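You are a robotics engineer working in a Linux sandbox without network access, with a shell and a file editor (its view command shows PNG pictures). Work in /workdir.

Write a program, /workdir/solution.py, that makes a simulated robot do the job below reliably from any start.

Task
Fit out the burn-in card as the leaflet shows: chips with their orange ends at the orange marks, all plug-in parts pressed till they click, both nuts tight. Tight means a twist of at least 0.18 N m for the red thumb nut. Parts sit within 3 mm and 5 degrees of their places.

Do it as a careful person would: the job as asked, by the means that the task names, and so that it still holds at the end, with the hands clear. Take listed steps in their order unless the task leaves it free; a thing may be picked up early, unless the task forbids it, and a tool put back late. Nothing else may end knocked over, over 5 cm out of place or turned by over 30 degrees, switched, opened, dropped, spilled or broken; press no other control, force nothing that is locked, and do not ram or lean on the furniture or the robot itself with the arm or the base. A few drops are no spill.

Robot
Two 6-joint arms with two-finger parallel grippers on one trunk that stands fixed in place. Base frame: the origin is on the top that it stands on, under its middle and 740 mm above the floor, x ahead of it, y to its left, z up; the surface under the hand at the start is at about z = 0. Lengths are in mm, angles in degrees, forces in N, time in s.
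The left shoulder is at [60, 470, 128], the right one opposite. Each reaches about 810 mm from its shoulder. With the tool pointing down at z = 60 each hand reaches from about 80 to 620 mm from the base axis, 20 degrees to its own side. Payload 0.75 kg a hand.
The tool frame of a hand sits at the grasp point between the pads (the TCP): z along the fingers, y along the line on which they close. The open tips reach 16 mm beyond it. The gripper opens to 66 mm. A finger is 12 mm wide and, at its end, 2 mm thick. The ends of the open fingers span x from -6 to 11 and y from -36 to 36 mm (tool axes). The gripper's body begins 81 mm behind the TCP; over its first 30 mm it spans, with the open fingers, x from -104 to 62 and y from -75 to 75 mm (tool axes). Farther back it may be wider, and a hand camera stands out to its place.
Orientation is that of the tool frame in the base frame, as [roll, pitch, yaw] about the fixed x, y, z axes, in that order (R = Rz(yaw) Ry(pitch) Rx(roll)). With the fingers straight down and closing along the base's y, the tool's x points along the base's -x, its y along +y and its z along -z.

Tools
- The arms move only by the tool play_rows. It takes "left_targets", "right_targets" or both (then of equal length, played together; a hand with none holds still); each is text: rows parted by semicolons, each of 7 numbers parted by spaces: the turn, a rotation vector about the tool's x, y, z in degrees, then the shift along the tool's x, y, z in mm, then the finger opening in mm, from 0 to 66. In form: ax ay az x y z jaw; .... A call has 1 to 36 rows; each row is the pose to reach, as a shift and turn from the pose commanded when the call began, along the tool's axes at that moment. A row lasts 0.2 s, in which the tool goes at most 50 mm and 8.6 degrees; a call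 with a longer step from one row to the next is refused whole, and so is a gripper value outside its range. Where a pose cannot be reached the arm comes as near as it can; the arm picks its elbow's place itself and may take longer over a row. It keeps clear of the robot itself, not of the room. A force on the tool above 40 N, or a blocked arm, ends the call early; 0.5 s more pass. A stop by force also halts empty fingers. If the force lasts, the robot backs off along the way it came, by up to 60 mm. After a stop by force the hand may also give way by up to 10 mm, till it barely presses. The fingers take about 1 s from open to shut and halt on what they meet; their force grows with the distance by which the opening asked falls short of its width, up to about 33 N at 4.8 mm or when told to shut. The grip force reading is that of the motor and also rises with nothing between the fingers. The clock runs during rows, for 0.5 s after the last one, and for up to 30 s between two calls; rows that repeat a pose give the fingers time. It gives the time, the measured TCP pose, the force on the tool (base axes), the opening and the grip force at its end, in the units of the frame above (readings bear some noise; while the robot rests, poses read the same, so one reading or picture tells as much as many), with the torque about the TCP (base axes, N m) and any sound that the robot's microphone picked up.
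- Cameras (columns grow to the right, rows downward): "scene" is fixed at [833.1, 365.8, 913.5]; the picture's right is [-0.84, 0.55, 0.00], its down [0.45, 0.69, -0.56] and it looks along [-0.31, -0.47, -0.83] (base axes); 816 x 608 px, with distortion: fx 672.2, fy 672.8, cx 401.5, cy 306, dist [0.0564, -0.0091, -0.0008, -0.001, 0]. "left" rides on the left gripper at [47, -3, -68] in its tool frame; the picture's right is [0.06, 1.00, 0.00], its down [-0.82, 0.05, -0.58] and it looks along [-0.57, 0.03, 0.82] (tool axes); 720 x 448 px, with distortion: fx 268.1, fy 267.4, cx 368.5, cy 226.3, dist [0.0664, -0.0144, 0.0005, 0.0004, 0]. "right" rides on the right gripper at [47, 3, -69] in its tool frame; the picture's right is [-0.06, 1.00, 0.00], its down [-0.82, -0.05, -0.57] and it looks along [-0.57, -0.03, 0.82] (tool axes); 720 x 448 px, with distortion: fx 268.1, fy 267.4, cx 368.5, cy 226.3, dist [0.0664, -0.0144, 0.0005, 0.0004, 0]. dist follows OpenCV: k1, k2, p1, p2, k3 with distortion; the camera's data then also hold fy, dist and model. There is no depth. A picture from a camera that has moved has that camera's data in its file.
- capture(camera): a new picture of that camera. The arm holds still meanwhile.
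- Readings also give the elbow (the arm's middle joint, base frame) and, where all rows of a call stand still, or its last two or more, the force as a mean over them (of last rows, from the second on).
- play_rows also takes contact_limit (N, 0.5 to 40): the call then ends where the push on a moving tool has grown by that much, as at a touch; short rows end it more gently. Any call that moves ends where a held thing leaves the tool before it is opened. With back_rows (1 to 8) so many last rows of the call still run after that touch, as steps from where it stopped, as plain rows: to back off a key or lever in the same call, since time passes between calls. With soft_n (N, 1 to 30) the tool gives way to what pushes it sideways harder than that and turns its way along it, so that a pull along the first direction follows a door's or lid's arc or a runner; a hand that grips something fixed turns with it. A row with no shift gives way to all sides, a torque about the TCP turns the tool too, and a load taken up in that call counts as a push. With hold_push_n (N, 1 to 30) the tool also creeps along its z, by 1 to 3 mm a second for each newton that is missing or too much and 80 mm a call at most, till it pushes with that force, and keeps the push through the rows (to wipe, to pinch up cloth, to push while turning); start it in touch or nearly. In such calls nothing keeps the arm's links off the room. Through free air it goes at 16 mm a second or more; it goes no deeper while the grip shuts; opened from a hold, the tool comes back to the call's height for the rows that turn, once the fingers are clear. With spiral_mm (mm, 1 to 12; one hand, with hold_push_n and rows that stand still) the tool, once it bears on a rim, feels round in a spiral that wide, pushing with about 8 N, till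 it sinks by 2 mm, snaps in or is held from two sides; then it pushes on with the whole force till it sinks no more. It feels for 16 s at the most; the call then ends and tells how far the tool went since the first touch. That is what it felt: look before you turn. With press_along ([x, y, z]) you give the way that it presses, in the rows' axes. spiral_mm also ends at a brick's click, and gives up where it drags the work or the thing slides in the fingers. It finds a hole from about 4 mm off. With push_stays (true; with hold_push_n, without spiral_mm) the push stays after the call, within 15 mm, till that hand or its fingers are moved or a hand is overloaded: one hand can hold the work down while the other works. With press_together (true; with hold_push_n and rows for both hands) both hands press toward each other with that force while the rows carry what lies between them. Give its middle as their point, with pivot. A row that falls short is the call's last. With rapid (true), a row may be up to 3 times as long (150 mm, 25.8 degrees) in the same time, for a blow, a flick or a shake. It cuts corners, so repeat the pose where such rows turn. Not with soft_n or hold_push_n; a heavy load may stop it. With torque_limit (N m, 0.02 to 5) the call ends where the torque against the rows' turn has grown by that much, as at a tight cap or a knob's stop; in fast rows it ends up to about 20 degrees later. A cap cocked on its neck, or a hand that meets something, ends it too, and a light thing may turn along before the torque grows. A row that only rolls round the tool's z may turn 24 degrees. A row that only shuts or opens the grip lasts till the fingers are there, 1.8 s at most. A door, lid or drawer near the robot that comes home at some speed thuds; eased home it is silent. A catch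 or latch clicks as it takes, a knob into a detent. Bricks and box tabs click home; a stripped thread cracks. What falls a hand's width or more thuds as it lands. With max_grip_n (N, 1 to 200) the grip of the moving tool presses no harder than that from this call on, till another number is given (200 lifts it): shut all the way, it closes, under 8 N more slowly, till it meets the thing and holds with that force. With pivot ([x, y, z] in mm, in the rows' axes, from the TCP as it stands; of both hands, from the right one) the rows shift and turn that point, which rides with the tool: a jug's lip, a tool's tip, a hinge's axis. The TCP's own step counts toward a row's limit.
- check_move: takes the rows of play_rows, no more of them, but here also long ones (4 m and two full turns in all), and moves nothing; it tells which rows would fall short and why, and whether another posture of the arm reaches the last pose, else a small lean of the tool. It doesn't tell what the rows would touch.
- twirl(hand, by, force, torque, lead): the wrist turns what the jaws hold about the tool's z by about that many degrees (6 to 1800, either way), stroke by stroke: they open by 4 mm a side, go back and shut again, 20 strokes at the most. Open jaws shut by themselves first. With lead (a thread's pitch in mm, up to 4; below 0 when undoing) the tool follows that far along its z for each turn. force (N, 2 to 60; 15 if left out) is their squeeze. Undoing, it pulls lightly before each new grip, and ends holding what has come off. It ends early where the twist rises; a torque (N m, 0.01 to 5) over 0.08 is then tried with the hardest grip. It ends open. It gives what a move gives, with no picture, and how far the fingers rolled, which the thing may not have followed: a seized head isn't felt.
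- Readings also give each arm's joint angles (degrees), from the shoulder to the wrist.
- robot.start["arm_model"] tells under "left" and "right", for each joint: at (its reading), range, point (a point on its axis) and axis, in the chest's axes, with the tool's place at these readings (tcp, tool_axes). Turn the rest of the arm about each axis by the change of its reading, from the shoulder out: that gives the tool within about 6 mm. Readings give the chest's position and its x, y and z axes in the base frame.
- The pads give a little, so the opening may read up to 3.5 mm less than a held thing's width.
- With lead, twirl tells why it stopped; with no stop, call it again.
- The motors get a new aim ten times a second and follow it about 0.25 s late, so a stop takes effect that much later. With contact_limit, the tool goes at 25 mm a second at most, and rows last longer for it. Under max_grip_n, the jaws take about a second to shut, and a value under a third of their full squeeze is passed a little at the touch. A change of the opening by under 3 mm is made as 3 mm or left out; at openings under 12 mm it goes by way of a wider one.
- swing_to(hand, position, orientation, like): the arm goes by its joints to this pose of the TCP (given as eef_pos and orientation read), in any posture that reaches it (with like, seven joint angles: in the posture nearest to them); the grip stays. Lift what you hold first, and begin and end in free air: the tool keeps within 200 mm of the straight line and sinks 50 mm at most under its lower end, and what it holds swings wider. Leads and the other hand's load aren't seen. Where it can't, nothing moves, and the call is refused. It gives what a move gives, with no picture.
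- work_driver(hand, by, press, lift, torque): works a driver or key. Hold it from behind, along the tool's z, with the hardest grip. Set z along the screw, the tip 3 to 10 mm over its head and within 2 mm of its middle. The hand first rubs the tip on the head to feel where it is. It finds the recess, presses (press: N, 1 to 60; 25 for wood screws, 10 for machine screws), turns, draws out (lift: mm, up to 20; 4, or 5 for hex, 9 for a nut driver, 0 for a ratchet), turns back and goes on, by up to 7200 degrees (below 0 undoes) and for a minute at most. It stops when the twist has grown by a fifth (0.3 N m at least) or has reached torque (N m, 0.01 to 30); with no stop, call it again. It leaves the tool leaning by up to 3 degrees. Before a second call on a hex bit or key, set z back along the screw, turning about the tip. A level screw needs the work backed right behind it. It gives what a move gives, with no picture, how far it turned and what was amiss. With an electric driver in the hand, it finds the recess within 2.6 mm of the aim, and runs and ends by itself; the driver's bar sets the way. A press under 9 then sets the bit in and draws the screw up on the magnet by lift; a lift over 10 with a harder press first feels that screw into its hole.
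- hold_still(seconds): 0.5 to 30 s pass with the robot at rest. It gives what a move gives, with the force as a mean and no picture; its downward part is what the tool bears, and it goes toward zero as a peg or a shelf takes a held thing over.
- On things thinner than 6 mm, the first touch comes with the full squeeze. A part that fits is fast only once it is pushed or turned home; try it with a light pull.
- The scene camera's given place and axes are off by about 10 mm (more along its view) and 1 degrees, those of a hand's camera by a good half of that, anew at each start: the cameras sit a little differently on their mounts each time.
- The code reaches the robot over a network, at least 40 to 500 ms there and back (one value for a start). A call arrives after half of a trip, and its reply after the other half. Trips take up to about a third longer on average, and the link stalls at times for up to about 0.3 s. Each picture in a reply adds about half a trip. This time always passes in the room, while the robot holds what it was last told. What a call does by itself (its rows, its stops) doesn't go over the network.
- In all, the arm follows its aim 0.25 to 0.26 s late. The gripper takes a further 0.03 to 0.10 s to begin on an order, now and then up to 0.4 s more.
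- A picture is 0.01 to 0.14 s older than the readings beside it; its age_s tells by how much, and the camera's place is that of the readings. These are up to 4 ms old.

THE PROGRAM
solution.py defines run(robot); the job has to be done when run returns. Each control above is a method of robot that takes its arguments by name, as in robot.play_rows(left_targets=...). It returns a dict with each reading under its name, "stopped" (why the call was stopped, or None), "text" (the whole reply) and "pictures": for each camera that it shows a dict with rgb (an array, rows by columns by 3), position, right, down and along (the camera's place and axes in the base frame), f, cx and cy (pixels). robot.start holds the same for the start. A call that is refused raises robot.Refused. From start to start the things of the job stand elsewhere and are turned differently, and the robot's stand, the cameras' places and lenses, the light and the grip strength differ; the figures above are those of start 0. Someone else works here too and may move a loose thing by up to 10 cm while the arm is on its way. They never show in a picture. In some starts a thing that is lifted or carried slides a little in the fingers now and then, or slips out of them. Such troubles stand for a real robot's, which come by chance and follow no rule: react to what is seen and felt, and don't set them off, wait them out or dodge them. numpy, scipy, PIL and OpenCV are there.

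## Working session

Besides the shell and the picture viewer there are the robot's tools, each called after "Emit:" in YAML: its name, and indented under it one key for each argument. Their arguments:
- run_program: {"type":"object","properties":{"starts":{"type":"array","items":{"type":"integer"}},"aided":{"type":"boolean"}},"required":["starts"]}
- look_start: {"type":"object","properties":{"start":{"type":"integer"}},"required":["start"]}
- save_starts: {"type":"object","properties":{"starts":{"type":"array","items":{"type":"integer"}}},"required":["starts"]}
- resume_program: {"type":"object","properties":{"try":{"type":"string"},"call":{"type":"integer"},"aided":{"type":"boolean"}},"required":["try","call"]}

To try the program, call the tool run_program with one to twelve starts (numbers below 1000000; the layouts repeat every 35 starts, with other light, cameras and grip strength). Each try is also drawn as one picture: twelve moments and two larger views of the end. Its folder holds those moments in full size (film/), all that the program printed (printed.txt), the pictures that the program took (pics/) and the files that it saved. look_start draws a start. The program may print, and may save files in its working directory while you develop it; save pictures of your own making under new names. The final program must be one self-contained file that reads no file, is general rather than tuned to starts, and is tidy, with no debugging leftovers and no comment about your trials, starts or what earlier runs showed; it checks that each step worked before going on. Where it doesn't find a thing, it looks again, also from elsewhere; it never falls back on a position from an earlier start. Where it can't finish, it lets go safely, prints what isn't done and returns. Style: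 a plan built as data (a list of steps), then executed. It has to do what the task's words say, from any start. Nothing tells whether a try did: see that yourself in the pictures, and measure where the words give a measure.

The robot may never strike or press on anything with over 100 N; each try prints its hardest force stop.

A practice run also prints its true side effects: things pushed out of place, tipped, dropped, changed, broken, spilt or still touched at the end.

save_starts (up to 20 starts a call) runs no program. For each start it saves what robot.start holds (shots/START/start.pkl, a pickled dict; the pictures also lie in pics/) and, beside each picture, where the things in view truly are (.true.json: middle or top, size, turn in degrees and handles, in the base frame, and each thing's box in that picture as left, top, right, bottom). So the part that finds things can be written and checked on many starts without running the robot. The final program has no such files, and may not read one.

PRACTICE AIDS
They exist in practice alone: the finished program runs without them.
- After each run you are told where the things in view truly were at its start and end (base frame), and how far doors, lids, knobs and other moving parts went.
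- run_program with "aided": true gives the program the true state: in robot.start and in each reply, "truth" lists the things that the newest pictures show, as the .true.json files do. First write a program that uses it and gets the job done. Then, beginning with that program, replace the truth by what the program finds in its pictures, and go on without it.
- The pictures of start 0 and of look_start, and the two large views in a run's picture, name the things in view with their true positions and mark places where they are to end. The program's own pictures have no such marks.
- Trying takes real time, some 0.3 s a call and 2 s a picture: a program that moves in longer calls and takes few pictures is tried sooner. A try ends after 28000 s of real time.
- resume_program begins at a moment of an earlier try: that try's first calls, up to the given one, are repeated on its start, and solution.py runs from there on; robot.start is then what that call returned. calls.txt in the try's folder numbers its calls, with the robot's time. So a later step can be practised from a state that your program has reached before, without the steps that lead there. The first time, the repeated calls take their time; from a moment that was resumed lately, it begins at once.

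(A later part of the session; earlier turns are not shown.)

```bash
cd /workdir; cat src/80_bench.py src/82_looking.py
```

```text
# ---------------------------------------------------------------- the workplace

PARKED = {"left": np.array([25, -20, 95, 0, 100, 0.]), "right": np.array([-25, -20, 95, 0, 100, 0.])}


class Bench:
    """The robot and all that it knows about its table. The card's pose anchors the frame of every measurement."""

    def __init__(self, robot):
        self.robot = robot
        self.arms = {side: Arm(robot, side) for side in ("left", "right")}
        self.card = self.leaflet = self.table = self.scene_pose = self.active = None
        self.trays, self.parts, self.fixtures = [], [], []
        self.lost = []  # where parts have gone missing
        self.card_lost = False
        self.done = set()  # names of steps

    def space(self, without=None):
        solids = card_solids(self.card) + leaflet_solids(self.leaflet) + self.fixtures
        solids += [solid for tray in self.trays for solid in tray_solids(*tray)]
        solids += [part.solid() for part in self.parts if part is not without]
        ring = carry(turn(2, np.arange(0, 360, 30)), [X])[:, 0]
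        bases = [arm.model.base()[:3, 3] * (1, 1, 0) + radius * ring + top * Z
                 for arm in self.arms.values() for radius, top in ((104, 25), (78, 170))]
        return Space(solids, bases)

    def places(self, part, anyhow=False):
        """Poses in which a part can be set down for a new grasp: on flat ground, with room around it."""
        kind, (x, y), space = part.kind, self.card[:2, 3], self.space(part)
        rests = [np.eye(4)]
        if kind is not BAR and (anyhow or not kind.squat or part.pose[2, 2] < -.5):
            rests += [turn(axis, angle) for axis in range(1 + anyhow) for angle in (90, -90)]
        room, count, spacing = (20, 300, 15) if kind is BAR else (kind.size[:2].max() / 2 + 13, 20, 70)
        poses = resting_poses(kind, space.open_spots((x - 220, y - 400), (x + 120, y + 400), room, count, spacing), rests)
        poses = poses[space.above(carry(poses, kind.rims.only(slice(None, None, 3)).points), 9) > -9.5]
        return (poses[:100, None] @ kind.equals[:2]).reshape(-1, 4, 4) if kind is BAR else poses

    def fitted(self, site):
        for part in self.parts:
            if part.site == site:
                return part
        raise Mishap(f"nothing is fitted at {site}")

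    def forget(self, part):
        """Notes that a part is no longer where it was."""
        self.parts.remove(part)
        self.done.discard(part.site)
        self.lost.append(part.pose[:3, 3])

    def move_card(self, pose):
        """Notes that the card stands elsewhere now, with all that is on it."""
        for part in self.parts:
            if self.on_card(part.pose[:3, 3]):
                part.pose = level(pose) @ inv(self.card) @ part.pose
        self.card = level(pose)

    def find_card_again(self):
        self.use(None)
        fit = find_card(self.scene(), .4)
        if fit is None:
            raise Mishap("the card is not to be seen")
        self.move_card(fit.pose)
        self.card_lost = False

    def clear_view(self):
        """Lifts both hands off the table's middle before anything on it is known."""
        for arm in self.arms.values():
            arm.aim = arm.q - 8 * SHOULDER
            arm.regain_aim()
            arm.travel(PARKED[arm.side], Space([block(shift(250, 0, 100), (300, 700, 200))]))

    def scene(self):
        view = View(self.robot.capture(camera="scene")["pictures"]["scene"])
        view.pose = view.pose if self.scene_pose is None else self.scene_pose
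        return view

    def take_bearings(self):
        view = self.scene()
        fit = find_card(view, .55)
        if fit is None:
            raise Mishap("the card is not to be seen")
        sight = fit.pose[:3, 3] - view.eye
        self.card = level(shift(-sight * fit.pose[2, 3] / sight[2]) @ fit.pose)
        view.pose = self.scene_pose = self.card @ inv(fit.pose) @ view.pose
        self.leaflet, self.trays, self.table = find_leaflet(view), find_trays(view), find_table(view, self.card)
        if self.leaflet is None:
            raise Mishap("the leaflet is not to be seen")

    def use(self, side):
        """Gives one arm the table to itself, or parks both."""
        for arm in self.arms.values():
            if arm.side != side and np.abs(arm.q - PARKED[arm.side]).max() > 5:
                arm.travel(PARKED[arm.side], self.space())
        self.active = self.arms.get(side)
        return self.active

    def learn_fingers(self, arm, view):
        """Finds where the camera sits on the hand."""
        edges = finger_edges(view.opening)
        bare = view.unmasked(arm.model.mount())
        starts = shift(steps_around(6) if not arm.model.finger_sights else np.zeros((1, 3)))
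        radii = (3, 2) if arm.model.finger_sights else (16, 10, 6, 4, 3, 2)
        fit = best_fit([bare], lambda eye: edges, starts, [6, 6, 6, .6, .6, .6], radii, .9, least=6., prior=np.eye(4))
        if fit.hits >= 48:
            arm.model.add_fingers(bare, fit)
            arm.place_view(view)

    def learn_card(self, arm, view):
        """Improves an arm's calibration by a picture of the card. Gives the fit, or None where it is poor."""
        known = len(arm.model.card_sights)
        turns = steps_around(3, (3, 3, 0) if known < 2 else (1, 1, 0) if known < 6 else (0, 0, 0))
        starts = [view.pose @ twist([0, 0, 0, *step]) @ inv(view.pose) @ self.card for step in turns]
        radii, spread = ((14, 10, 6, 4, 3, 2, 2), [30, 30, 30, 6, 6, 6]) if known < 6 else ((5, 3, 2, 2), [4, 4, 4, 1, 1, 1])
        fit = best_fit([view], card_edges, starts, spread, radii, .8)
        if fit.share < .65 or fit.hits < 60:
            return None
        arm.model.add_card(view.q, view, fit, self.card)
        arm.place_view(view)
        return fit

    def calibrate(self, side, count=9):
        """Shows the card to a hand's camera from postures that differ as much as they can."""
        arm, space = self.use(side), self.space()
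        target = carry(self.card, (0, 40 * np.sign(arm.shoulder[1]), BOARD_Z))
        visited = []
        while len(arm.model.card_sights) < count:
            if len(visited) > 2 * count:
                raise Mishap(f"the {side} camera does not make out the card")
            settled = len(arm.model.card_sights) >= 3
            options = [arm.viewpoints(target, distance, (0, 15, 30, 45), space, 25 if settled else 55)
                       for distance in (200, 260, 330)]
            q, sights = (np.vstack(column) for column in zip(*options))
            novelty = np.min([np.linalg.norm((q - old) * (2, 2, 1, 1, 1, .4), axis=1) for old in visited], 0) if visited else 0
            visited.append(q[np.argmax(novelty * (.3 + settled) - 60 * sights[:, 2] - .15 * np.abs(q - arm.q).max(1))])
            arm.travel(visited[-1], space, OPEN if len(visited) % 3 else 30., 20 if settled else 45)
            view = arm.capture()
            self.learn_fingers(arm, view)
            self.learn_card(arm, view)

    def ground(self, point, kind):
        """How a part may rest near a point: as pairs of a tilt and the height of its lowest corner."""
        ways = [(np.eye(4), 0.)]
        for pose, size in self.trays:
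            local = carry(inv(pose), point)[:2]
            beyond = np.abs(local) - np.array(size) / 2
            ways[0] = (np.eye(4), TRAY_FLOOR) if beyond.max() < 0 else ways[0]
            axis = int(beyond.argmax())
            if abs(beyond.max() + 2) < .6 * kind.size[0] + 4:
                hinge = np.cross(Z, pose[:3, axis] * np.sign(local[axis]))
                ways += [(twist([0, 0, 0, *hinge * angle]), height) for angle, height in ((-6, TRAY_FLOOR), (17, 0), (25, 0))]
        return ways

    def on_card(self, point):
        return (np.abs(carry(inv(self.card), point)) < np.array(CARD_SIZE) / 2)[:2].all()

    def on_table(self, point):
        """Whether a loose part is to be expected at a point: not on the leaflet, an arm's base or the card."""
        leaflet = carry(inv(self.leaflet), point)
        return (cv2.pointPolygonTest(self.table, tuple(point[:2]), True) > -5 and not self.on_card(point)
                and not (leaflet[0] < 0 and abs(leaflet[1]) < 210)
                and all(np.linalg.norm((point - arm.model.base()[:3, 3])[:2]) > 95 for arm in self.arms.values()))

    def unobstructed(self, view, part=None):
        """A picture without the card, the leaflet and the known parts; or without those that may hide or mimic one part."""
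        solids = [card_solids(self.card)[0], np.vstack(leaflet_solids(self.leaflet))]
        if part is None:
            return view.without(solids + [other.solid() for other in self.parts])
        solids = solids[not self.on_table(part.pose[:3, 3]):]
        distance = np.linalg.norm(part.pose[:3, 3] - view.eye)
        return view.without(solids + [other.solid() for other in self.parts if other is not part and (
            other.kind.colour == part.kind.colour or np.linalg.norm(other.pose[:3, 3] - view.eye) < distance)])

    def missing(self):
        """How many parts of each kind are neither in sight nor in a hand."""
        known = [part.kind for part in self.parts] + [arm.part.kind for arm in self.arms.values() if arm.part]
        return {kind: kind.count - known.count(kind) for kind in KINDS if known.count(kind) < kind.count}

    def at_rest(self, kind, pose):
        """A measured pose, set level on the table or a tray if it nearly is so."""
        up, floor = upward(pose), self.ground(pose[:3, 3], kind)[0][1]
        if kind.flips and pose[2, 2] < -.5:
            pose = pose @ turn(0, 180)
        lowest = kind.solid(pose)[:, 2].min()
        if up[2] < np.cos(np.radians(4)) or kind is BAR:
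            return shift(0, 0, max(0, -lowest)) @ pose
        pose = nudge(pose, [0, 0, 0, *np.degrees(np.cross(up, Z))])
        return kind.set_on(pose, floor) if lowest < floor + 2.5 else pose


# ---------------------------------------------------------------- looking for parts

LABEL_CONTRAST = .04
SHARP = .7  # pixels a millimetre that it takes to tell a plain face from a labelled one


def look_at(bench, target, distance, rate):
    """Takes a picture of a point, along the line of sight that `rate` likes best among the free ones."""
    space, options = bench.space(), []
    for arm, farther in itertools.product(bench.arms.values(), (0, 50, 120)):
        q, sights = arm.viewpoints(target, distance + farther, (0, 15, 30, 45, 55), space, 16)
        if len(q):
            hidden = space.above(target - sights[:, None] * np.arange(35, distance, 8)[:, None], 0) < 0
            scores = rate(sights) - hidden - np.abs(q - arm.q).max(1) / 700 - farther / 200 - .2 * (arm is not bench.active)
            options.append((scores.max(), arm, q[scores.argmax()]))
    if not options:
        raise Mishap("no hand can bring its camera there")
    _, arm, q = max(options, key=lambda option: option[0])
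    bench.use(arm.side).travel(q, space, OPEN)
    return arm.capture()


def recognise(bench, views):
    """Adds the missing parts that the pictures show."""
    if BAR in bench.missing():
        score, pose = find_bar([bench.unobstructed(view) for view in views], bench.on_table)
        bench.parts += [Part(BAR, pose)] if score > .5 else []
    wanted = {kind: count for kind, count in bench.missing().items() if kind is not BAR}
    bench.parts += find_parts([bench.unobstructed(view) for view in views], wanted, bench.ground, bench.on_table)


def survey(bench):
    """Looks over both trays, quarter by quarter."""
    for tray, _ in sorted(bench.trays, key=lambda tray: tray[0][1, 3]):
        for x, y in ((-70, -70), (80, -70), (80, 70), (-70, 70)):
            towards = unit(-tray[:3, :2] @ (x, y) / 250 - Z)
            yield look_at(bench, carry(tray, (x, y, 10)), 250, lambda sights: 3 * sights @ towards)


def strange_spots(bench):
    """Points at which the scene camera sees the colour of a missing part, likeliest first."""
    bench.use(None)
    view = bench.unobstructed(bench.scene())
    colours = dict.fromkeys("orange" if kind is CHIP else kind.colour for kind in bench.missing())
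    found = [[point for point in seeds(view, colour, 1.5 if colour == "orange" else 4) if bench.on_table(point)]
             for colour in colours]
    return [point for rank in itertools.zip_longest(*found) for point in rank if point is not None]


def search(bench):
    """Looks about till no part is missing: where one was lost, and then wherever the scene camera sees its colour."""
    looked = []
    for targets in (lambda: bench.lost, lambda: strange_spots(bench)[:8]):
        for target in targets() if bench.missing() else []:
            if bench.missing() and all(np.linalg.norm(target - old) > 50 for old in looked):
                looked.append(target)
                recognise(bench, [look_at(bench, target * (1, 1, 0) + 15 * Z, 220, lambda sights: -2 * sights[:, 2])])
    bench.lost = []


def measure(bench, part, view, spread=(1.5, 1.5, 1, .5, .5, 2)):
    """The pose of a known part by one picture, or None where it is not there."""
    views = [bench.unobstructed(view, part)]
    fits = [fit_part(views, part.kind, part.pose, spread, (8, 5, 3, 2)),
            fit_edges(views, part.kind.edges, part.pose, spread, (4, 3, 2, 2), least=4.)]
    fit = max(fits, key=lambda fit: fit.hits)
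    LOG.append(dict(tag="measure", kind=part.kind.name, was=part.pose, pose=fit.pose, hits=[(f.hits, f.seen) for f in fits], agree=agreement(views, part.kind, fit.pose)))
    coloured = fit.hits > 10 if part.kind is BAR else agreement(views, part.kind, fit.pose) > .42
    return fit.pose if fit.share > .45 and coloured else None


def check_neighbours(bench, view, part):
    """Forgets those other loose parts that a picture should show well and does not."""
    for other in [other for other in bench.parts if other is not part and not other.site and other.kind is not BAR]:
        shown = match(bench.unobstructed(view, other), other.kind, other.pose[None])[1][0]
        if shown > .8 and np.linalg.norm(other.pose[:3, 3] - view.eye) < 230:
            if measure(bench, other, view, (3, 3, 2, 1, 1, 4)) is None and identify([view], other.kind, other.pose[:3, 3], bench.ground)[0] < .5:
                bench.forget(other)


def sight_part(bench, part, view):
    """The pose of a part by a new picture, in which its neighbours have to be where they were, too."""
    check_neighbours(bench, view, part)
    seen = measure(bench, part, view)
    if seen is None:
        bench.forget(part)
    if bench.lost:
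        raise Mishap("a part is not where it was")
    return seen


def inspect_bar(bench, part):
    """Looks down on both ends of the bar."""
    ends = carry(part.pose, [(x, 0, 0) for x in (-100, 100)])
    views = [bench.unobstructed(look_at(bench, end, 170, lambda sights: -4 * sights[:, 2]), part) for end in ends]
    poses = part.pose @ shift(np.arange(-30, 31, 2.)[:, None] * X)
    start = poses[sum(score * shown for score, shown in (match(view, BAR, poses) for view in views)).argmax()]
    fit = max((fit_part(views, BAR, pose, [4, 4, 3, 1, 1, 2], (10, 6, 4, 2)) for pose in (part.pose, start)), key=lambda fit: fit.hits)
    LOG.append(dict(tag="bar", was=part.pose, pose=fit.pose, hits=(fit.hits, fit.seen)))
    if fit.share < .45 or fit.hits < 25:
        bench.forget(part)
        raise Mishap("the clamp bar is not where it was")
    part.pose, part.oriented = bench.at_rest(BAR, fit.pose), True


def inspect(bench, part):
    """Looks at a part from close by, and from more sides till it is clear which face is its top."""
    kind, views = part.kind, []
    if kind is BAR:
        return inspect_bar(bench, part)
    tops = np.array(list({tuple(np.round(way[:3, 2])): way for way in kind.lookalikes}.values()))
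    sharpness, contrast = np.zeros((2, len(tops)))
    for _ in range(6):
        normals = (part.pose @ tops)[:, :3, 2]
        unseen = normals[(sharpness < SHARP) & (normals[:, 2] > -.7) & bool(kind.label) & (not part.oriented)]

        def rate(sights):
            stale = sum(ramp(sights @ unit(part.pose[:3, 3] - old.eye), .8, 1) for old in views)
            return ramp(-sights @ unseen.T, .25, .65).sum(1) - (1 if views else 4) * np.abs(sights[:, 2] + .83) - stale

        views.append(look_at(bench, part.pose[:3, 3], 135, rate))
        bare = [bench.unobstructed(view, part) for view in views]
        part.pose = fit_part(bare, kind, part.pose, [4, 4, 2, 3, 3, 6], (8, 5, 3, 2)).pose if len(views) == 1 else part.pose
        if len(views) == 1 and not part.oriented:
            score, pose = identify(bare, kind, part.pose[:3, 3], bench.ground)
            part.pose = pose if score > agreement(bare, kind, part.pose) + .03 else part.pose
        part.pose = fit_part(bare, kind, part.pose, [3, 3, 2, 3, 3, 4]).pose
        seen = sight_part(bench, part, views[-1])
        if kind.label and not part.oriented:
            for k, top in enumerate(tops):
                sharp, stands_out = label_contrast(bare[-1], kind, seen @ top)
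                sharpness[k], contrast[k] = (sharp, stands_out) if sharp > sharpness[k] else (sharpness[k], contrast[k])
            clear, hidden = sharpness >= SHARP, (part.pose @ tops)[:, 2, 2] < -.7
            labelled = clear & (contrast > LABEL_CONTRAST)
            LOG.append(dict(tag="label", kind=kind.name, sharpness=sharpness.copy(), contrast=contrast.copy()))
            if labelled.any():
                part.pose = part.pose @ tops[np.argmax(contrast * labelled)]
            elif hidden.any() and (clear | hidden).all():
                part.pose = part.pose @ tops[hidden.argmax()]
            else:
                continue
            part.pose, part.oriented = fit_part(bare, kind, part.pose, [2, 2, 2, 2, 2, 2], (3, 2)).pose, True
        if len(views) > 1 or upward(part.pose)[2] > np.cos(np.radians(4)):
            part.pose, part.oriented = bench.at_rest(kind, part.pose), True
            return
    raise Mishap(f"the top of the {kind.name} is not to be made out")
```

```bash
cd /workdir; cat src/85_handling.py src/87_fitting.py src/88_nuts.py
```

```text
# ---------------------------------------------------------------- picking up and setting down


def centred(hold, grasp):
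    """A part's pose in the hand once the pads have squared and centred it, given the grasp that was meant."""
    slide = offset(inv(grasp), hold)
    return nudge(inv(grasp), slide * (1, 0, 1, 0, 1, 0))


def descend(arm, tool, up, depth, point=TIP):
    """Takes a point of the tool down along `up` to a pose, in stages that are short enough for the shoulder's arc.

    Gives how far it has stayed above it.
    """
    stray = depth * np.linalg.norm(unit(arm.slopes(point)[:3, 1]) + up)
    for height in np.linspace(depth, 0, int(stray / 2.4) + 2)[1:]:
        goal = shift(height * up) @ tool
        arm.trim(goal, point, .6)
        if arm.lower(carry(goal, point)[2], point) > 2.5:
            break
    return arm.height(point) - carry(tool, point)[2]


def pick(bench, part, move):
    """Takes a part, aiming by a last look at it."""
    arm, up = bench.use(move.arm.side), upward(part.pose)
    arm.travel(arm.model.joints(shift(HOVER * up) @ part.pose @ move.grasp), bench.space(), OPEN)
    seen = sight_part(bench, part, arm.capture())
    tool = seen @ move.grasp
    depth = part.kind.solid(seen)[:, 2].max() - carry(tool, finger_points(0))[:, 2].min()
    arm.approach(tool, TIP, depth + 4, move.width + GAPE)
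    left = descend(arm, tool, up, depth)
    LOG.append(dict(tag="note", what="pick", error=offset(tool @ shift(TIP), arm.tool @ shift(TIP)), depth=depth))
    if left > 2.5:
        part.oriented = False
        raise Mishap(f"the fingers met something beside the {part.kind.name}")
    arm.grip(0)
    if not -5 < arm.width - move.width < 2.5:
        arm.grip(max(arm.width, move.width) + GAPE)
        part.oriented = False
        raise Mishap(f"the fingers did not close on the {part.kind.name} as they should")
    arm.part, arm.held_width, arm.clicked = part, move.width, False
    arm.grasped = arm.hold = centred(inv(arm.tool) @ seen, move.grasp)
    bench.parts.remove(part)
    if part.kind is BAR and 12 < seen[2, 3] < 30 and not bench.fixtures:
        bench.fixtures.append(BAR.solid(shift(0, 0, -BAR.size[2]) @ seen))  # its supports
    arm.glide(shift(HOVER * up) @ tool, 12)


def sight_hold(arm, view):
    """Measures how the part sits between the fingers. It is taken to have slid only where that fits clearly better."""
    kind, tool = arm.part.kind, arm.tool
    if arm.width < arm.held_width - 5:
        raise Mishap(f"the {kind.name} has slipped out of the fingers")
    view, axes = view.unmasked(view.pose), np.kron(np.eye(2), tool[:3, :3])

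    def fit(hold, spread):
        return fit_edges([view], kind.edges, tool @ hold, axes @ np.diag(spread) ** 2 @ axes.T, (4, 3, 2, 2), least=4.)

    slides = [(x, 0, z, 0, angle, 0) for x, z, angle in steps_around(1, (4, 4, 5)) * (2.5, 2.5, 1.5 if kind is BAR else 5)]
    holds = nudge(arm.grasped, np.array(slides))
    likeliest = np.argsort(-match(view, kind, tool @ holds)[0])[:8]
    held = fit(arm.grasped, [1.5, .5, 1.5, .5, 1, .5])
    slid = max((fit(hold, [2, .5, 2, .5, 4, .5]) for hold in [arm.grasped, *holds[likeliest]]), key=lambda fit: fit.hits)
    LOG.append(dict(tag="hold", kind=kind.name, was=arm.grasped, hold=inv(tool) @ held.pose, slid=inv(tool) @ slid.pose, tool=tool, hits=[(f.hits, f.seen) for f in (held, slid)]))
    if slid.hits > 1.2 * held.hits + 3 and slid.share > .45:
        arm.grasped = arm.hold = inv(tool) @ slid.pose
    else:
        arm.hold = inv(tool) @ held.pose if held.share > .35 else arm.grasped


def sight_card(bench, arm, view):
    """Where the card stands by a picture from close by, in the arm's own reckoning."""
    solids = [part.solid() for part in bench.parts] + ([arm.part.kind.solid(arm.tool @ arm.hold)] if arm.part else [])
    views = [view.without(solids)]
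    fit = fit_edges(views, card_edges, bench.card, [1.5, 1.5, 1.5, .3, .3, .4], (7, 5, 3, 2, 2))
    if fit.share < .55:
        starts = [bench.card @ shift(x, y, 0) @ turn(2, yaw / 3) for x, y, yaw in steps_around(7, (2, 2, 1))]
        fit = best_fit(views, card_edges, starts, [6, 6, 1.5, .3, .3, 2], (10, 7, 5, 3, 2, 2), .65)
    LOG.append(dict(tag="cardfit", pose=fit.pose, hits=fit.hits, seen=fit.seen))
    if fit.share < .5 or fit.hits < 12:
        bench.card_lost = True
        raise Mishap("the card is not where it was")
    if (np.array(apart(level(fit.pose), bench.card)) > (3.5, 1)).any():
        bench.move_card(fit.pose)
    return fit.pose


def foot_of(arm):
    """The middle of the held part's lower face, in the tool's frame."""
    pose = arm.tool @ arm.hold
    up = upward(pose)
    return carry(inv(arm.tool), pose[:3, 3] + up * ((arm.part.kind.solid(pose) - pose[:3, 3]) @ up).min())


def bring(bench, arm, place, height):
    """Carries the held part to some height over a place."""
    arm.travel(arm.model.joints(shift(0, 0, height) @ place @ inv(arm.hold)), bench.space())


def let_go(bench, arm, pose):
    """Opens the fingers and lifts the hand off the part, which is left at that pose."""
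    part = arm.part
    arm.relax()
    arm.grip(arm.held_width + GAPE - 2)
    arm.part, part.pose = None, pose
    bench.parts.append(part)
    arm.rise(HOVER - 5, 8)
    return part


def set_down(bench, arm, place):
    """Stands the held part on the table or a tray."""
    bring(bench, arm, place, HOVER)
    sight_hold(arm, arm.capture())
    tool, foot = place @ inv(arm.hold), foot_of(arm)
    arm.approach(tool, foot, 6)
    arm.trim(tool, foot, 1.2)
    left = arm.lower(carry(tool, foot)[2] - 5, foot) - 5
    LOG.append(dict(tag="down", error=offset(tool, arm.tool), left=left))
    if left > 6:
        raise Mishap(f"something lies where the {arm.part.kind.name} was to be set down")
    return let_go(bench, arm, shift(offset(tool, arm.tool)[:3] * (1, 1, 0)) @ place)


def put_aside(bench, arm):
    """Sets the held part down wherever the hand can do so most easily."""
    part, space = arm.part, bench.space()
    sight_hold(arm, arm.capture())
    part.pose = arm.tool @ arm.hold
    places = bench.places(part, anyhow=True)
    grasp = Grasps(inv(arm.hold)[None], np.array([arm.held_width]), np.zeros(1))
    for lift in (0, 4, 10):
        costs = hold_costs(arm, space, shift(0, 0, lift) @ places, grasp, .25)[:, 0]
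        costs += apart(part.pose, places)[0] / 400 + (places[:, 2, 2] < .5) * (.3 + part.kind.squat)
        if np.isfinite(costs).any():
            return set_down(bench, arm, places[costs.argmin()])
    raise Mishap(f"there is nowhere to set the {part.kind.name} down")


def clear_away(bench, part, pose):
    """Moves a loose part well away from a pose. Tells whether a hand could."""
    inspect(bench, part)
    places = bench.places(part, anyhow=True)
    move = plan_move(list(bench.arms.values()), bench.space(part), part, places[apart(pose, places)[0] > 120], [], .25)
    if move:
        pick(bench, part, move)
        set_down(bench, move.arm, move.place)
    return bool(move)


def loose_parts(bench, pose):
    """The parts that are not fitted yet, nearest to a pose first."""
    return sorted((part for part in bench.parts if not part.site), key=lambda part: apart(part.pose, pose)[0])


def fetch(bench, kind, seat):
    """Brings a loose part into a hand in a grasp that suits a seat. Gives the arm, and the seat as that grasp turns it."""
    for part in loose_parts(bench, bench.card @ seat)[::-1]:
        if part.kind is not kind and bench.on_card(part.pose[:3, 3]):
            clear_away(bench, part, bench.card)
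    loose = [part for part in loose_parts(bench, bench.card @ seat) if part.kind is kind]
    if not loose:
        raise Mishap(f"the {kind.name} is not to be found")
    loose = [part for part in loose if bench.on_card(part.pose[:3, 3])] or loose
    for part in loose:
        for _ in range(6):
            inspect(bench, part)
            goals = bench.card @ seat @ kind.equals
            moves = (plan_move(list(bench.arms.values()), bench.space(part), part, goals, bench.places(part, anyhow), 1.)
                     for anyhow in (False, True))
            move = next(filter(None, moves), None)
            LOG.append(dict(tag="move", kind=kind.name, pose=part.pose, move=move and (move.arm.side, move.grasp, move.width, move.place, move.final, move.cost)))
            if move is None:
                break
            pick(bench, part, move)
            if move.final:
                return move.arm, inv(bench.card) @ move.place
            set_down(bench, move.arm, move.place)
    neighbours = [part for part in loose_parts(bench, loose[0].pose)[1:3] if part.kind is not BAR]
    any(clear_away(bench, part, loose[0].pose) for part in neighbours)
    raise Mishap(f"no hand can get at the {kind.name}")


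# ---------------------------------------------------------------- fitting parts to the card

GAP = 3.5  # how far over a rim or a stud a part is lined up
HOPS = ((0, 0), (0, 0), (1, 0), (-1, 0), (0, .9), (0, -.9), (1, .9), (-1, -.9), (1, -.9), (-1, .9), (2, 0), (-2, 0))
HELD_PUSHES, BARE_PUSHES = (14, 18, 21, 24), (12, 17, 21, 25, 28, 31, 34, 38)


def line_up(bench, arm, seat, rim):
    """Holds the part just over a rim that lies that high above its seat. Gives the tool's pose for the seat itself."""
    for _ in range(4):
        view, before = arm.capture(), arm.tool
        sight_hold(arm, view)
        tool = sight_card(bench, arm, view) @ seat @ inv(arm.hold)
        arm.approach(shift(0, 0, rim) @ tool, foot_of(arm), GAP)
        if apart(before, arm.tool)[0] < 4:
            return tool
    raise Mishap(f"the {arm.part.kind.name} does not line up with its place")


def proud(arm, place):
    """How far the held part's highest corner is from being down at a place."""
    return (arm.part.kind.solid(arm.tool @ arm.hold) - arm.part.kind.solid(place))[:, 2].max()


def entries(bench, arm, seat, rim, push=0):
    """Lowers the held part past a rim, feeling for the way in. Yields its place whenever it seems to have entered."""
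    depth = 4 if push else np.clip(rim - 4, 6, 11)
    bring(bench, arm, bench.card @ seat, rim + 22)
    for along, across in HOPS:
        tool, foot = line_up(bench, arm, seat, rim), foot_of(arm)
        place, floor, sideways = tool @ arm.hold, carry(tool, foot)[2], unit(tool[:3, 1] * (1, 1, 0))
        tool = shift(across * sideways + along * np.cross(sideways, Z) + rim * Z) @ tool
        arm.trim(tool, foot, turning=min(2, arm.part.kind.size[0] / 57))
        LOG.append(dict(tag="line", hop=(along, across), error=offset(tool @ shift(foot), arm.tool @ shift(foot))))
        arm.lower(floor + rim - depth, foot)
        touch, aim = arm.height(foot) - floor, arm.aim
        LOG.append(dict(tag="touch", below=rim - touch, error=offset(tool @ shift(foot), arm.tool @ shift(foot))))
        if push:
            arm.press(arm.tool, push, foot)
        sight_hold(arm, arm.capture())
        LOG.append(dict(tag="touch", below=rim - arm.height(foot) + floor, corner=rim - proud(arm, place), error=offset(tool @ shift(foot), arm.tool @ shift(foot)), clicked=arm.clicked))
        if arm.clicked or proud(arm, place) < rim - (.7 if push else .45 * depth):
            yield place
        arm.ease(aim, rest=0)
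        arm.hang(floor + rim + GAP, foot)


def press_home(arm, point, pushes):
    """Presses harder and harder, till a click is heard, the tool strays, or the force nears that of a stop."""
    contact = arm.tool
    for force in pushes:
        if arm.clicked or np.linalg.norm(arm.force) > 35:
            break
        arm.press(contact, force, point)
        strayed = carry(arm.tool, point) - carry(contact, point)
        LOG.append(dict(tag="press", force=force, strayed=strayed, read=arm.force, clicked=arm.clicked))
        if np.linalg.norm(strayed[:2]) > 1.8 or strayed[2] < -8:
            break


def sight_seat(bench, arm, part, seat):
    """Measures a part on the card. Gives how it is nudged off its seat, or None where the picture does not show it."""
    view = arm.capture()
    card = sight_card(bench, arm, view)
    part.pose = card @ inv(bench.card) @ part.pose
    seen = measure(bench, part, view, (1.5, 1.5, .7, .5, .5, 2))
    part.pose = bench.card @ inv(card) @ (part.pose if seen is None else seen)
    LOG.append(dict(tag="off", error=None if seen is None else offset(card @ seat, seen)))
    return None if seen is None else offset(card @ seat, seen)


def tamp(bench, part):
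    """Presses a part that stands in its socket with the shut fingertips. Tells whether it clicked."""
    pokes, arms = Grasps.pokes(part.kind), list(bench.arms.values())
    costs = np.array([hold_costs(arm, bench.space(part), part.pose[None], pokes, 2.)[0] for arm in arms])
    which, how = np.unravel_index(costs.argmin(), costs.shape)
    arm, poke = bench.use(arms[which].side), inv(bench.card) @ part.pose @ pokes.poses[how]
    arm.travel(arm.model.joints(shift(0, 0, HOVER) @ bench.card @ poke), bench.space(), OPEN)
    tool, arm.clicked = sight_card(bench, arm, arm.capture()) @ poke, False
    arm.grip(0)
    arm.approach(tool, TIP, 6)
    arm.trim(tool, TIP, .5)
    left = arm.lower(carry(tool, TIP)[2] - 5, TIP) - 5
    LOG.append(dict(tag="note", what="tamp", left=left, lean=np.degrees(np.arccos(-tool[2, 2]))))
    if -3.5 < left < 4:
        with contextlib.suppress(Mishap):  # a stop by force does no harm here
            press_home(arm, TIP, BARE_PUSHES)
    arm.relax()
    arm.rise(HOVER, 8)
    return arm.clicked


def plug_in(bench, step):
    """Sets a part into its socket and presses it till it clicks."""
    arm, seat = fetch(bench, step.kind, step.seat)
    for place in entries(bench, arm, seat, step.rim, 10):
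        with contextlib.suppress(Mishap):
            press_home(arm, foot_of(arm), HELD_PUSHES)
        left = proud(arm, place)
        LOG.append(dict(tag="note", what="pressed", left=left, clicked=arm.clicked))
        if arm.clicked or left < step.rim - 2:
            part = let_go(bench, arm, shift(0, 0, 0 if arm.clicked else left) @ bench.card @ seat)
            if not (arm.clicked or tamp(bench, part)):
                part.oriented = False
                break
            part.pose, part.site = bench.card @ seat, step.name
            return
    raise Mishap(f"the {step.kind.name} does not click into {step.name}")


def lay_on(bench, step):
    """Lowers a part over what is to keep it in place, lets go, and sees that it sits right."""
    arm, seat = fetch(bench, step.kind, step.seat)
    for place in entries(bench, arm, seat, step.rim):
        foot, tool = foot_of(arm), place @ inv(arm.hold)
        if (left := arm.height(foot) - carry(tool, foot)[2]) > 10:
            descend(arm, tool, Z, left, foot)
        arm.lower(carry(tool, foot)[2] - 3, foot)
        LOG.append(dict(tag="note", what="laid", left=proud(arm, place), error=offset(place, arm.tool @ arm.hold)))
        if offset(place, arm.tool @ arm.hold)[2] < 2.5:
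            part = let_go(bench, arm, bench.card @ seat)
            off = sight_seat(bench, arm, part, seat)
            if off is None or np.linalg.norm(off[:3]) > 2.6 or np.linalg.norm(off[3:5 + (step.kind is not NUT)]) > 4:
                part.oriented = False
                raise Mishap(f"the {step.kind.name} does not sit right")
            part.site = step.name
            return
    raise Mishap(f"the {step.kind.name} does not go down at {step.name}")


# ---------------------------------------------------------------- turning the nuts

ROLL = np.eye(6)[5]
STROKE = (-160., 160.)  # of the wrist's roll
FREE_STROKES = 6  # bring a nut to just over the bar; with both there, the bar stays level as they are tightened
TIGHT = .38  # N m at the wrist, whose own friction takes up to a quarter of that
AXLE = TIP * Z  # the point between the fingertips that the roll leaves in place
AXLE_HEIGHT = 79.5  # there the pads cover a nut all its way down, and clear the bar


def stand_over(bench, nut):
    """Sets open fingers around a nut on its stud, as upright as an arm can, with the wrist's roll on the stud's axis."""
    lean, azimuth = (v.ravel() for v in np.meshgrid(np.arange(0, 21, 2), np.arange(0, 360, 20)))
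    stances = turn(2, azimuth) @ turn(1, 180 + lean) @ shift(-AXLE)
    stud, space, options = (*STUDS[nut.site], AXLE_HEIGHT), bench.space(nut), []
    for arm in bench.arms.values():
        q = arm.model.joints(shift(carry(bench.card, stud)) @ stances) * (1 - ROLL)
        for k in np.nonzero(within_limits(q, 4))[0]:
            options.append((lean[k] + 8 * ramp(q[k, 2], 50, 20) + 8 * ramp(q[k, 4], 30, 8), arm, q[k]))
    for _, arm, q in sorted(options, key=lambda option: option[0]):
        frames = arm.model.frames(q + np.arange(0, 360, 30)[:, None] * ROLL)
        if (space.clearance(frames, finger_points(NUT.size[0] + GAPE)[:1], 0) > 0).all():
            break
    else:
        raise Mishap("no hand can stand over the nut")
    arm, q = bench.use(arm.side), q + STROKE[0] * ROLL
    stance = shift(-carry(bench.card, stud)) @ arm.model.tool(q)
    arm.travel(q - 6 * SHOULDER, bench.space(), OPEN)
    tool = shift(carry(sight_card(bench, arm, arm.capture()), stud)) @ stance
    LOG.append(dict(tag="note", what="stance", side=arm.side, q=q, lean=np.degrees(np.arccos(np.clip(-tool[2, 2], -1, 1)))))
    arm.approach(tool, AXLE, 22, NUT.size[0] + GAPE)
    if descend(arm, tool, Z, 18, AXLE) > 4:
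        raise Mishap("the fingers met something beside the nut")
    return arm, tool


def wind(arm, angle):
    """Rolls the wrist's aim to an angle. Gives the twist that is left in the joint, in N m."""
    arm.play([np.where(ROLL, angle, arm.aim)], rest=1)
    return np.radians(arm.aim - arm.q - arm.lag(arm.q, True))[5] * arm.STIFFNESS[5]


def unhand(arm):
    arm.play([np.where(ROLL, arm.q, arm.aim)])
    arm.grip(NUT.size[0] + GAPE - 2)


def wind_back(arm, tool):
    """Readies the open hand for another stroke."""
    wind(arm, STROKE[0])
    arm.hang(carry(tool, AXLE)[2], AXLE)
    arm.trim(tool, AXLE, .6, 0.)


def run_down(bench, step):
    """Turns a nut down its stud, with a grip so light that it slips if the nut meets the bar early."""
    nut = bench.fitted(step.after)
    arm, tool = stand_over(bench, nut)
    while nut.strokes < FREE_STROKES:
        arm.grip(0, 4)
        LOG.append(dict(tag="note", what="stroke", width=arm.width, error=offset(tool @ shift(AXLE), arm.tool @ shift(AXLE))[:3]))
        if abs(arm.width - NUT.size[0]) > 5:
            raise Mishap("the fingers did not close on the nut as they should")
        nut.strokes += 1
        with contextlib.suppress(Mishap):
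            wind(arm, STROKE[1])
        nut.strokes = FREE_STROKES if arm.stopped else nut.strokes
        unhand(arm)
        if nut.strokes < FREE_STROKES:
            wind_back(arm, tool)
    arm.rise(HOVER, 8)


def tighten(bench, step):
    """Turns a nut on in short steps, with the hardest grip, till it takes the full twist; and sees that it is down."""
    nut = bench.fitted(step.after)
    arm, tool = stand_over(bench, nut)
    for _ in range(8):
        arm.grip(0)
        twists = [0.]
        while twists[-1] < TIGHT and arm.aim[5] < STROKE[1]:
            twists.append(wind(arm, min(arm.aim[5] + (20 if twists[-1] < TIGHT / 2 else 8), STROKE[1])))
        LOG.append(dict(tag="note", what="twists", twists=np.round(twists, 2).tolist(), error=offset(tool @ shift(AXLE), arm.tool @ shift(AXLE))[:3]))
        unhand(arm)
        if twists[-1] >= TIGHT:
            break
        wind_back(arm, tool)
    else:
        raise Mishap("the nut does not get tight")
    arm.rise(HOVER, 8)
    nut.pose = bench.card @ step.seat
    off = sight_seat(bench, arm, nut, step.seat)
    if off is not None and off[2] > 3:
        raise Mishap("the nut binds before it is down")
```

```bash
cd /workdir; cat src/90_plan.py dev/spy.py dev/full.py tools/lib.py tools/ed.py tools/pv.py
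```

```text
# ---------------------------------------------------------------- the plan

TRIES = 8  # for each step


@dataclass(eq=False)
class Step:
    """One line of the plan."""
    name: str
    action: callable
    kind: Kind = None
    seat: np.ndarray = None  # the pose of the fitted part in the card's frame
    rim: float = 0.  # how high over its seat the part meets what keeps it in place
    after: str = None  # the step whose work this one finishes

    def __str__(self):
        return f"{self.kind.name} at {self.name}" if self.kind else self.name


def seat_of(kind, place, foot, yaw=0):
    return shift(*place[:2], BOARD_Z + foot - kind.foot) @ turn(2, yaw)


def plugging(name, kind, foot=1.4, yaw=0):
    return Step(name, plug_in, kind, seat_of(kind, SOCKETS[name], foot, yaw), SOCKETS[name][4] - foot)


def laying(name, kind, place, foot, rim, yaw=0):
    """The heights of the part's foot and of the rim count from the board."""
    return Step(name, lay_on, kind, seat_of(kind, place, foot, yaw), rim - foot)


def find_bearings(bench, _):
    bench.clear_view()
    bench.take_bearings()


def calibrate(bench, step):
    bench.calibrate(step.name.split()[1])


def find_all(bench, _):
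    recognise(bench, list(survey(bench)))
    search(bench)


PLAN = [
    Step("find the card", find_bearings),
    Step("calibrate left arm", calibrate),
    Step("calibrate right arm", calibrate),
    Step("find the parts", find_all),
    *[plugging(name, CHIP, foot=.7) for name in ("U1", "U2", "U3", "U4")],
    *[laying(f"the top of {name}", SINK, SOCKETS[name], 10.4, 15.5) for name in ("U1", "U2", "U3", "U4")],
    laying("the studs", BAR, np.mean(list(STUDS.values()), 0), 38.4, STUD_TOP - BOARD_Z, yaw=90),
    *[laying(name, NUT, place, 55.4, STUD_TOP - BOARD_Z) for name, place in STUDS.items()],
    *[Step(f"run the nut at {name} down", run_down, after=name) for name in ("S1", "S2")],
    *[Step(f"{verb} the nut at {name}", tighten, seat=seat_of(NUT, STUDS[name], 48.4), after=name)
      for verb in ("tighten", "retighten") for name in ("S2", "S1")],
    plugging("R1", YELLOW_LOAD),
    plugging("R2", RED_LOAD),
    plugging("R3", WHITE_LOAD),
    plugging("R4", BLUE_LOAD),
    plugging("F1", FUSE, yaw=90),
    plugging("F2", FUSE, yaw=90),
    plugging("K1", RELAY, yaw=90),
    plugging("J1", PLUG),
    plugging("J2", PLUG),
]


def recover(bench):
    """Gets the hands empty and into free air, and looks for whatever is missing."""
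    arm = max(bench.arms.values(), key=lambda arm: (bool(arm.part), arm is bench.active))
    if bench.card is None or bench.leaflet is None:
        return
    if arm.part:
        arm.relax()
        arm.grip(0)
        if arm.width < arm.held_width - 5:
            bench.lost.append((arm.tool @ arm.hold)[:3, 3])
            arm.part = None
    if carry(arm.tool, TIP)[2] < STUD_TOP + 20:
        arm.rise(HOVER, 8)
    if bench.card_lost:
        bench.find_card_again()
    if arm.part:
        put_aside(bench, bench.use(arm.side))
    if bench.missing() and "find the parts" in bench.done:
        search(bench)


def run(robot):
    bench, mishaps, troubled = Bench(robot), collections.Counter(), False
    while undone := [step for step in PLAN if step.name not in bench.done]:
        step = undone[0]
        try:
            if troubled:
                recover(bench)
            troubled = False
            step.action(bench, step)
            bench.done.add(step.name)
        except (Mishap, robot.Refused) as mishap:
            print(f"{step}: {mishap}")
            mishaps[step], troubled = mishaps[step] + 1, True
            if mishaps[step] >= TRIES:
                break
    bench.use(None)


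# ================================================================ DEV
import os, pickle, sys, time, traceback
np.set_printoptions(precision=1, suppress=True, linewidth=200)
TRACE = open("trace.txt", "w", buffering=1)
def trace(*a): print("%d %.0fs" % (SPY.n, SPY.t), *a, file=TRACE)
class Log:
    def __init__(s, name): s.f = open(name, "wb")
    def append(s, d):
        d.setdefault("n", SPY.n); pickle.dump(d, s.f); s.f.flush(); t = d.get("tag")
        ln = lambda T: np.degrees(np.arccos(np.clip(-T[2, 2], -1, 1)))
        if t == "move":
            m = d["move"]; trace("move", d["kind"], d["pose"][:3, 3], "z", d["pose"][:3, 2], *(("NONE",) if m is None else (m[0], "w%d" % m[2], carry(m[1], TIP), "%.0f>%.0f c%.1f" % (ln(d["pose"] @ m[1]), ln(m[3] @ m[1]), m[5]), "final" if m[4] else m[3][:3, 3])))
        elif t == "hold": trace("  hold", offset(d["was"], d["hold"]), offset(d["was"], d["slid"]), d["hits"])
        elif t == "cardfit": trace("  card", offset(BENCH[0].card, d["pose"]), d["hits"], d["seen"])
        elif t in ("line", "touch", "press", "down", "off", "label", "note"): trace("  " + t, *["%s=%s" % (k, round(v, 1) if isinstance(v, float) else np.round(v * 100) if k == "contrast" else v) for k, v in d.items() if k not in ("tag", "n")])
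class Spy:
    n = t = 0; truth = None
    def attach(s, robot):
        s.r = robot; s.start = robot.start; s.Refused = robot.Refused; s.truth = robot.start.get("truth")
    def __getattr__(s, name):
        def call(**k):
            r = getattr(s.r, name)(**k)
            s.n += 1
            s.last = r; s.truth = r.get("truth", s.truth); s.t = r.get("time", s.t)
            extra = [l for l in r["text"].split("\n") if l and not l.startswith(("left", "right", "time", "chest", "truth", "stops so far"))] if name != "capture" else []
            if extra: trace("TEXT", name, extra)
            if r.get("stopped"): trace("STOP", name, r["stopped"])
            return r
        return call
SPY = Spy(); LOG = Log("log.pkl"); CALLS = Log("calls.pkl")
_play = Arm.play
def spy_play(self, aims, jaw=None, rest=0, **o):
    q0 = self.q.copy()
    try: return _play(self, aims, jaw, rest, **o)
    finally: CALLS.append(dict(side=self.side, q0=q0, q=self.q.copy(), aims=np.array(aims), force=self.force, torque=SPY.last.get(self.side + "_wrist_torque"), width=self.width, extra=sys._getframe(1).f_code.co_name + "<" + sys._getframe(2).f_code.co_name + "<" + sys._getframe(3).f_code.co_name, tool=self.tool))
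Arm.play = spy_play
def keep(tag, view, **more):
    LOG.append(dict(tag=tag, jpg=cv2.imencode(".jpg", view.rgb, [cv2.IMWRITE_JPEG_QUALITY, 98, cv2.IMWRITE_JPEG_SAMPLING_FACTOR, cv2.IMWRITE_JPEG_SAMPLING_FACTOR_444])[1], pose=view.pose.copy(), free=cv2.imencode(".png", view.free)[1], focal=view.focal, centre=view.centre, dist=view.dist, **more))
_cap = Arm.capture
def spy_cap(self):
    q0 = self.q.copy(); v = _cap(self)
    keep("view", v, side=self.side, q=self.q.copy(), q0=q0, tool=self.tool, opening=v.opening, who=sys._getframe(1).f_code.co_name, who2=sys._getframe(2).f_code.co_name,
         parts=[(p.kind.name, p.pose.copy(), p.site) for p in BENCH[0].parts], held=self.part and (self.part.kind.name, self.grasped), truth=SPY.truth)
    return v
Arm.capture = spy_cap
_scene = Bench.scene
def spy_scene(b):
    v = _scene(b); keep("scene", v, who=sys._getframe(1).f_code.co_name, parts=[(p.kind.name, p.pose.copy(), p.site) for p in b.parts], truth=SPY.truth); return v
Bench.scene = spy_scene
BENCH = []
_bear = Bench.take_bearings
def spy_bear(b):
    _bear(b); LOG.append(dict(tag="room", card=b.card, leaflet=b.leaflet, trays=b.trays, table=b.table, scene=b.scene_pose, fixtures=b.fixtures, truth=SPY.truth))
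Bench.take_bearings = spy_bear
def state(b):
    part = lambda p: p and (p.kind.name, p.pose, p.oriented, p.site)
    return dict(n=SPY.n, parts=[part(p) for p in b.parts], active=b.active and b.active.side, bench={k: v for k, v in vars(b).items() if k not in ("robot", "arms", "parts", "active")},
                arms={s: dict(part=part(a.part), model=vars(a.model), rest={k: v for k, v in vars(a).items() if k not in ("robot", "part", "model")}) for s, a in b.arms.items()})
def restore(s, robot):
    K = {k.name: k for k in KINDS}; part = lambda p: p and Part(K[p[0]], *p[1:])
    b = Bench.__new__(Bench); vars(b).update(s["bench"], robot=robot, parts=[part(p) for p in s["parts"]], arms={})
    for side, d in s["arms"].items():
        a = b.arms[side] = Arm.__new__(Arm); a.model = Calibration.__new__(Calibration); vars(a.model).update(d["model"]); vars(a).update(d["rest"], robot=robot, part=part(d["part"]))
    b.active = b.arms.get(s["active"]); return b
STATES = open("states.pkl", "wb")
def checkpoint(b, name): pickle.dump((name, state(b)), STATES); STATES.flush(); trace("==", name)
def records(path):
    with open(path, "rb") as f:
        while True:
            try: yield pickle.load(f)
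            except EOFError: return
def begin(robot):
    SPY.attach(robot)
    if os.path.exists("/workdir/resume.txt") and robot.start["time"] > 0:
        name, n = open("/workdir/resume.txt").read().split()
        s = [s for _, s in records(f"/workdir/runs/{name}/states.pkl") if s["n"] == int(n)][-1]; b = restore(s, SPY); SPY.n = s["n"]
        LOG.append(dict(tag="room", card=b.card, leaflet=b.leaflet, trays=b.trays, table=b.table, scene=b.scene_pose, truth=None))
    else: b = Bench(SPY)
    BENCH.append(b); return b
SKIP = ()
def run(robot):
    t0 = time.time(); bench, mishaps, troubled, failed = begin(robot), collections.Counter(), False, []
    try:
        while undone := [step for step in PLAN if step.name not in bench.done and step not in failed and step.name not in SKIP]:
            step = undone[0]
            try:
                if troubled: checkpoint(bench, "recover"); recover(bench)
                troubled = False
                checkpoint(bench, str(step))
                step.action(bench, step)
                bench.done.add(step.name)
            except (Mishap, robot.Refused) as mishap:
                print(SPY.n, step.name[-6:], str(mishap)[:70]); trace("MISHAP", mishap)
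                mishaps[step], troubled = mishaps[step] + 1, True
                if mishaps[step] >= 3: failed.append(step)
                if len(failed) > 1 or SPY.t > 3300: break
        bench.use(None)
    except Exception:
        traceback.print_exc(file=TRACE); print(traceback.format_exc()[-300:])
    checkpoint(bench, "end"); print("FAILED" if failed else "ok", [s.name for s in failed], "calls", SPY.n, "sim %d real %d cpu %d" % (SPY.t, time.time() - t0, time.process_time()))
import glob,pickle,json,sys,os,time
LOG=[]
for _f in sorted(glob.glob('/workdir/src/[0-9]*.py')): exec(compile(open(_f).read(),_f,'exec'))
np.set_printoptions(precision=2,suppress=True,linewidth=200)
def shot(i): return pickle.load(open(f'/workdir/shots/{i}/start.pkl','rb'))
def truth(i):
    seen={}
    for c in ['scene','left','right']:
        for th in json.load(open(f'/workdir/shots/{i}/pics/000_{c}.true.json'))['things']: seen[(th['name'],tuple(th['centre']))]=th
    return list(seen.values())
def save(name,im): cv2.imwrite('/workdir/view/'+name+'.png',np.ascontiguousarray(im[:,:,::-1]))
def tile(T,n):
    T=list(T)
    while len(T)%n: T.append(T[0]*0)
    return np.vstack([np.hstack(T[i:i+n]) for i in range(0,len(T),n)])
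def dots(im,uv,col=(255,0,0),s=1,r=1):
    for u in np.reshape(uv,(-1,2)):
        if np.abs(u).max()<3000: cv2.circle(im,(int(((u[0]+.5)*s-.5)*16),int(((u[1]+.5)*s-.5)*16)),int(16*r),col,-1,cv2.LINE_AA,4)
    return im
def reading(r,side):
    T=shift(r[side+'_eef_pos']); T[:3,:3]=Rotation.from_euler('xyz',r[side+'_orientation'],degrees=True).as_matrix(); return T
SH={'left':np.array([60,470,128.]),'right':np.array([60,-470,128.])}
def logview(d):
    v=View(dict(rgb=cv2.imdecode(d['jpg'],1),right=X,down=Y,along=Z,position=X,f=d['focal'][0],fy=d['focal'][1],cx=d['centre'][0],cy=d['centre'][1],dist=d['dist'])); v.pose=d['pose'].copy(); v.free=cv2.imdecode(d['free'],0); return v
def records(path):
    with open(path,'rb') as f:
        while True:
            try: yield pickle.load(f)
            except EOFError: return
def log(run,name='log'):
    L=list(records(f'/workdir/runs/{run}/{name}.pkl')); return L[0] if isinstance(L[0],list) else L
def sub(f,*pairs):
    p='/workdir/src/'+f if '/' not in f else '/workdir/'+f; s=open(p).read()
    for a,b in pairs:
        assert a in s,(f,a); s=s.replace(a,b)
    open(p,'w').write(s)
def between(f,a,b,new):
    p='/workdir/src/'+f if '/' not in f else '/workdir/'+f; s=open(p).read(); i=s.index(a); j=len(s) if b is None else s.index(b,i+1)
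    open(p,'w').write(s[:i]+new+s[j:])
from lib import *
# pv.py RUN ns cols [half scale]: crop around kind, overlay all known parts (green=at capture, yellow=measured)
run=sys.argv[1]; A=log(run); K={k.name:k for k in KINDS}
L={d['n']:d for d in A if d.get('tag') in('view','scene')}
T=[]
for n in map(int,sys.argv[2].split(',')):
    k=min(L,key=lambda k:abs(k-n)); v=logview(L[k]); im=v.rgb.copy(); s=1
    M=[d for d in A if d['n']==k and d.get('tag') in('measure','bar')]
    o=(0,0)
    if len(sys.argv)>4:
        h,s=int(sys.argv[4]),float(sys.argv[5]); c=v.project(M[-1]['was'][:3,3]) if M else np.array([360,200]); o=np.clip(c.astype(int)-h,0,np.array(im.shape[1::-1])-2*h)
        im=cv2.resize(im[o[1]:o[1]+2*h,o[0]:o[0]+2*h],None,fx=s,fy=s,interpolation=cv2.INTER_CUBIC)
    for name,P,site in L[k]['parts']:
        if carry(inv(v.pose),P[:3,3])[2]>20: dots(im,v.project(K[name].edges(carry(inv(P),v.eye)).moved(P).points)-o,(0,255,0),s)
    for d in M:
        kind=K[d.get('kind','clamp bar')]; P=d['pose']; dots(im,v.project(kind.edges(carry(inv(P),v.eye)).moved(P).points)-o,(255,255,0),s)
        print(k,kind.name,d['was'][:3,3],offset(d['was'],P),d['hits'],round(d.get('agree',0),2))
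    if len(sys.argv)<=4: im=cv2.resize(im,(720,448))
    cv2.putText(im,str(k),(5,20),0,.6,(255,255,0),2); T.append(im)
save('a',tile(T,int(sys.argv[3])))
```

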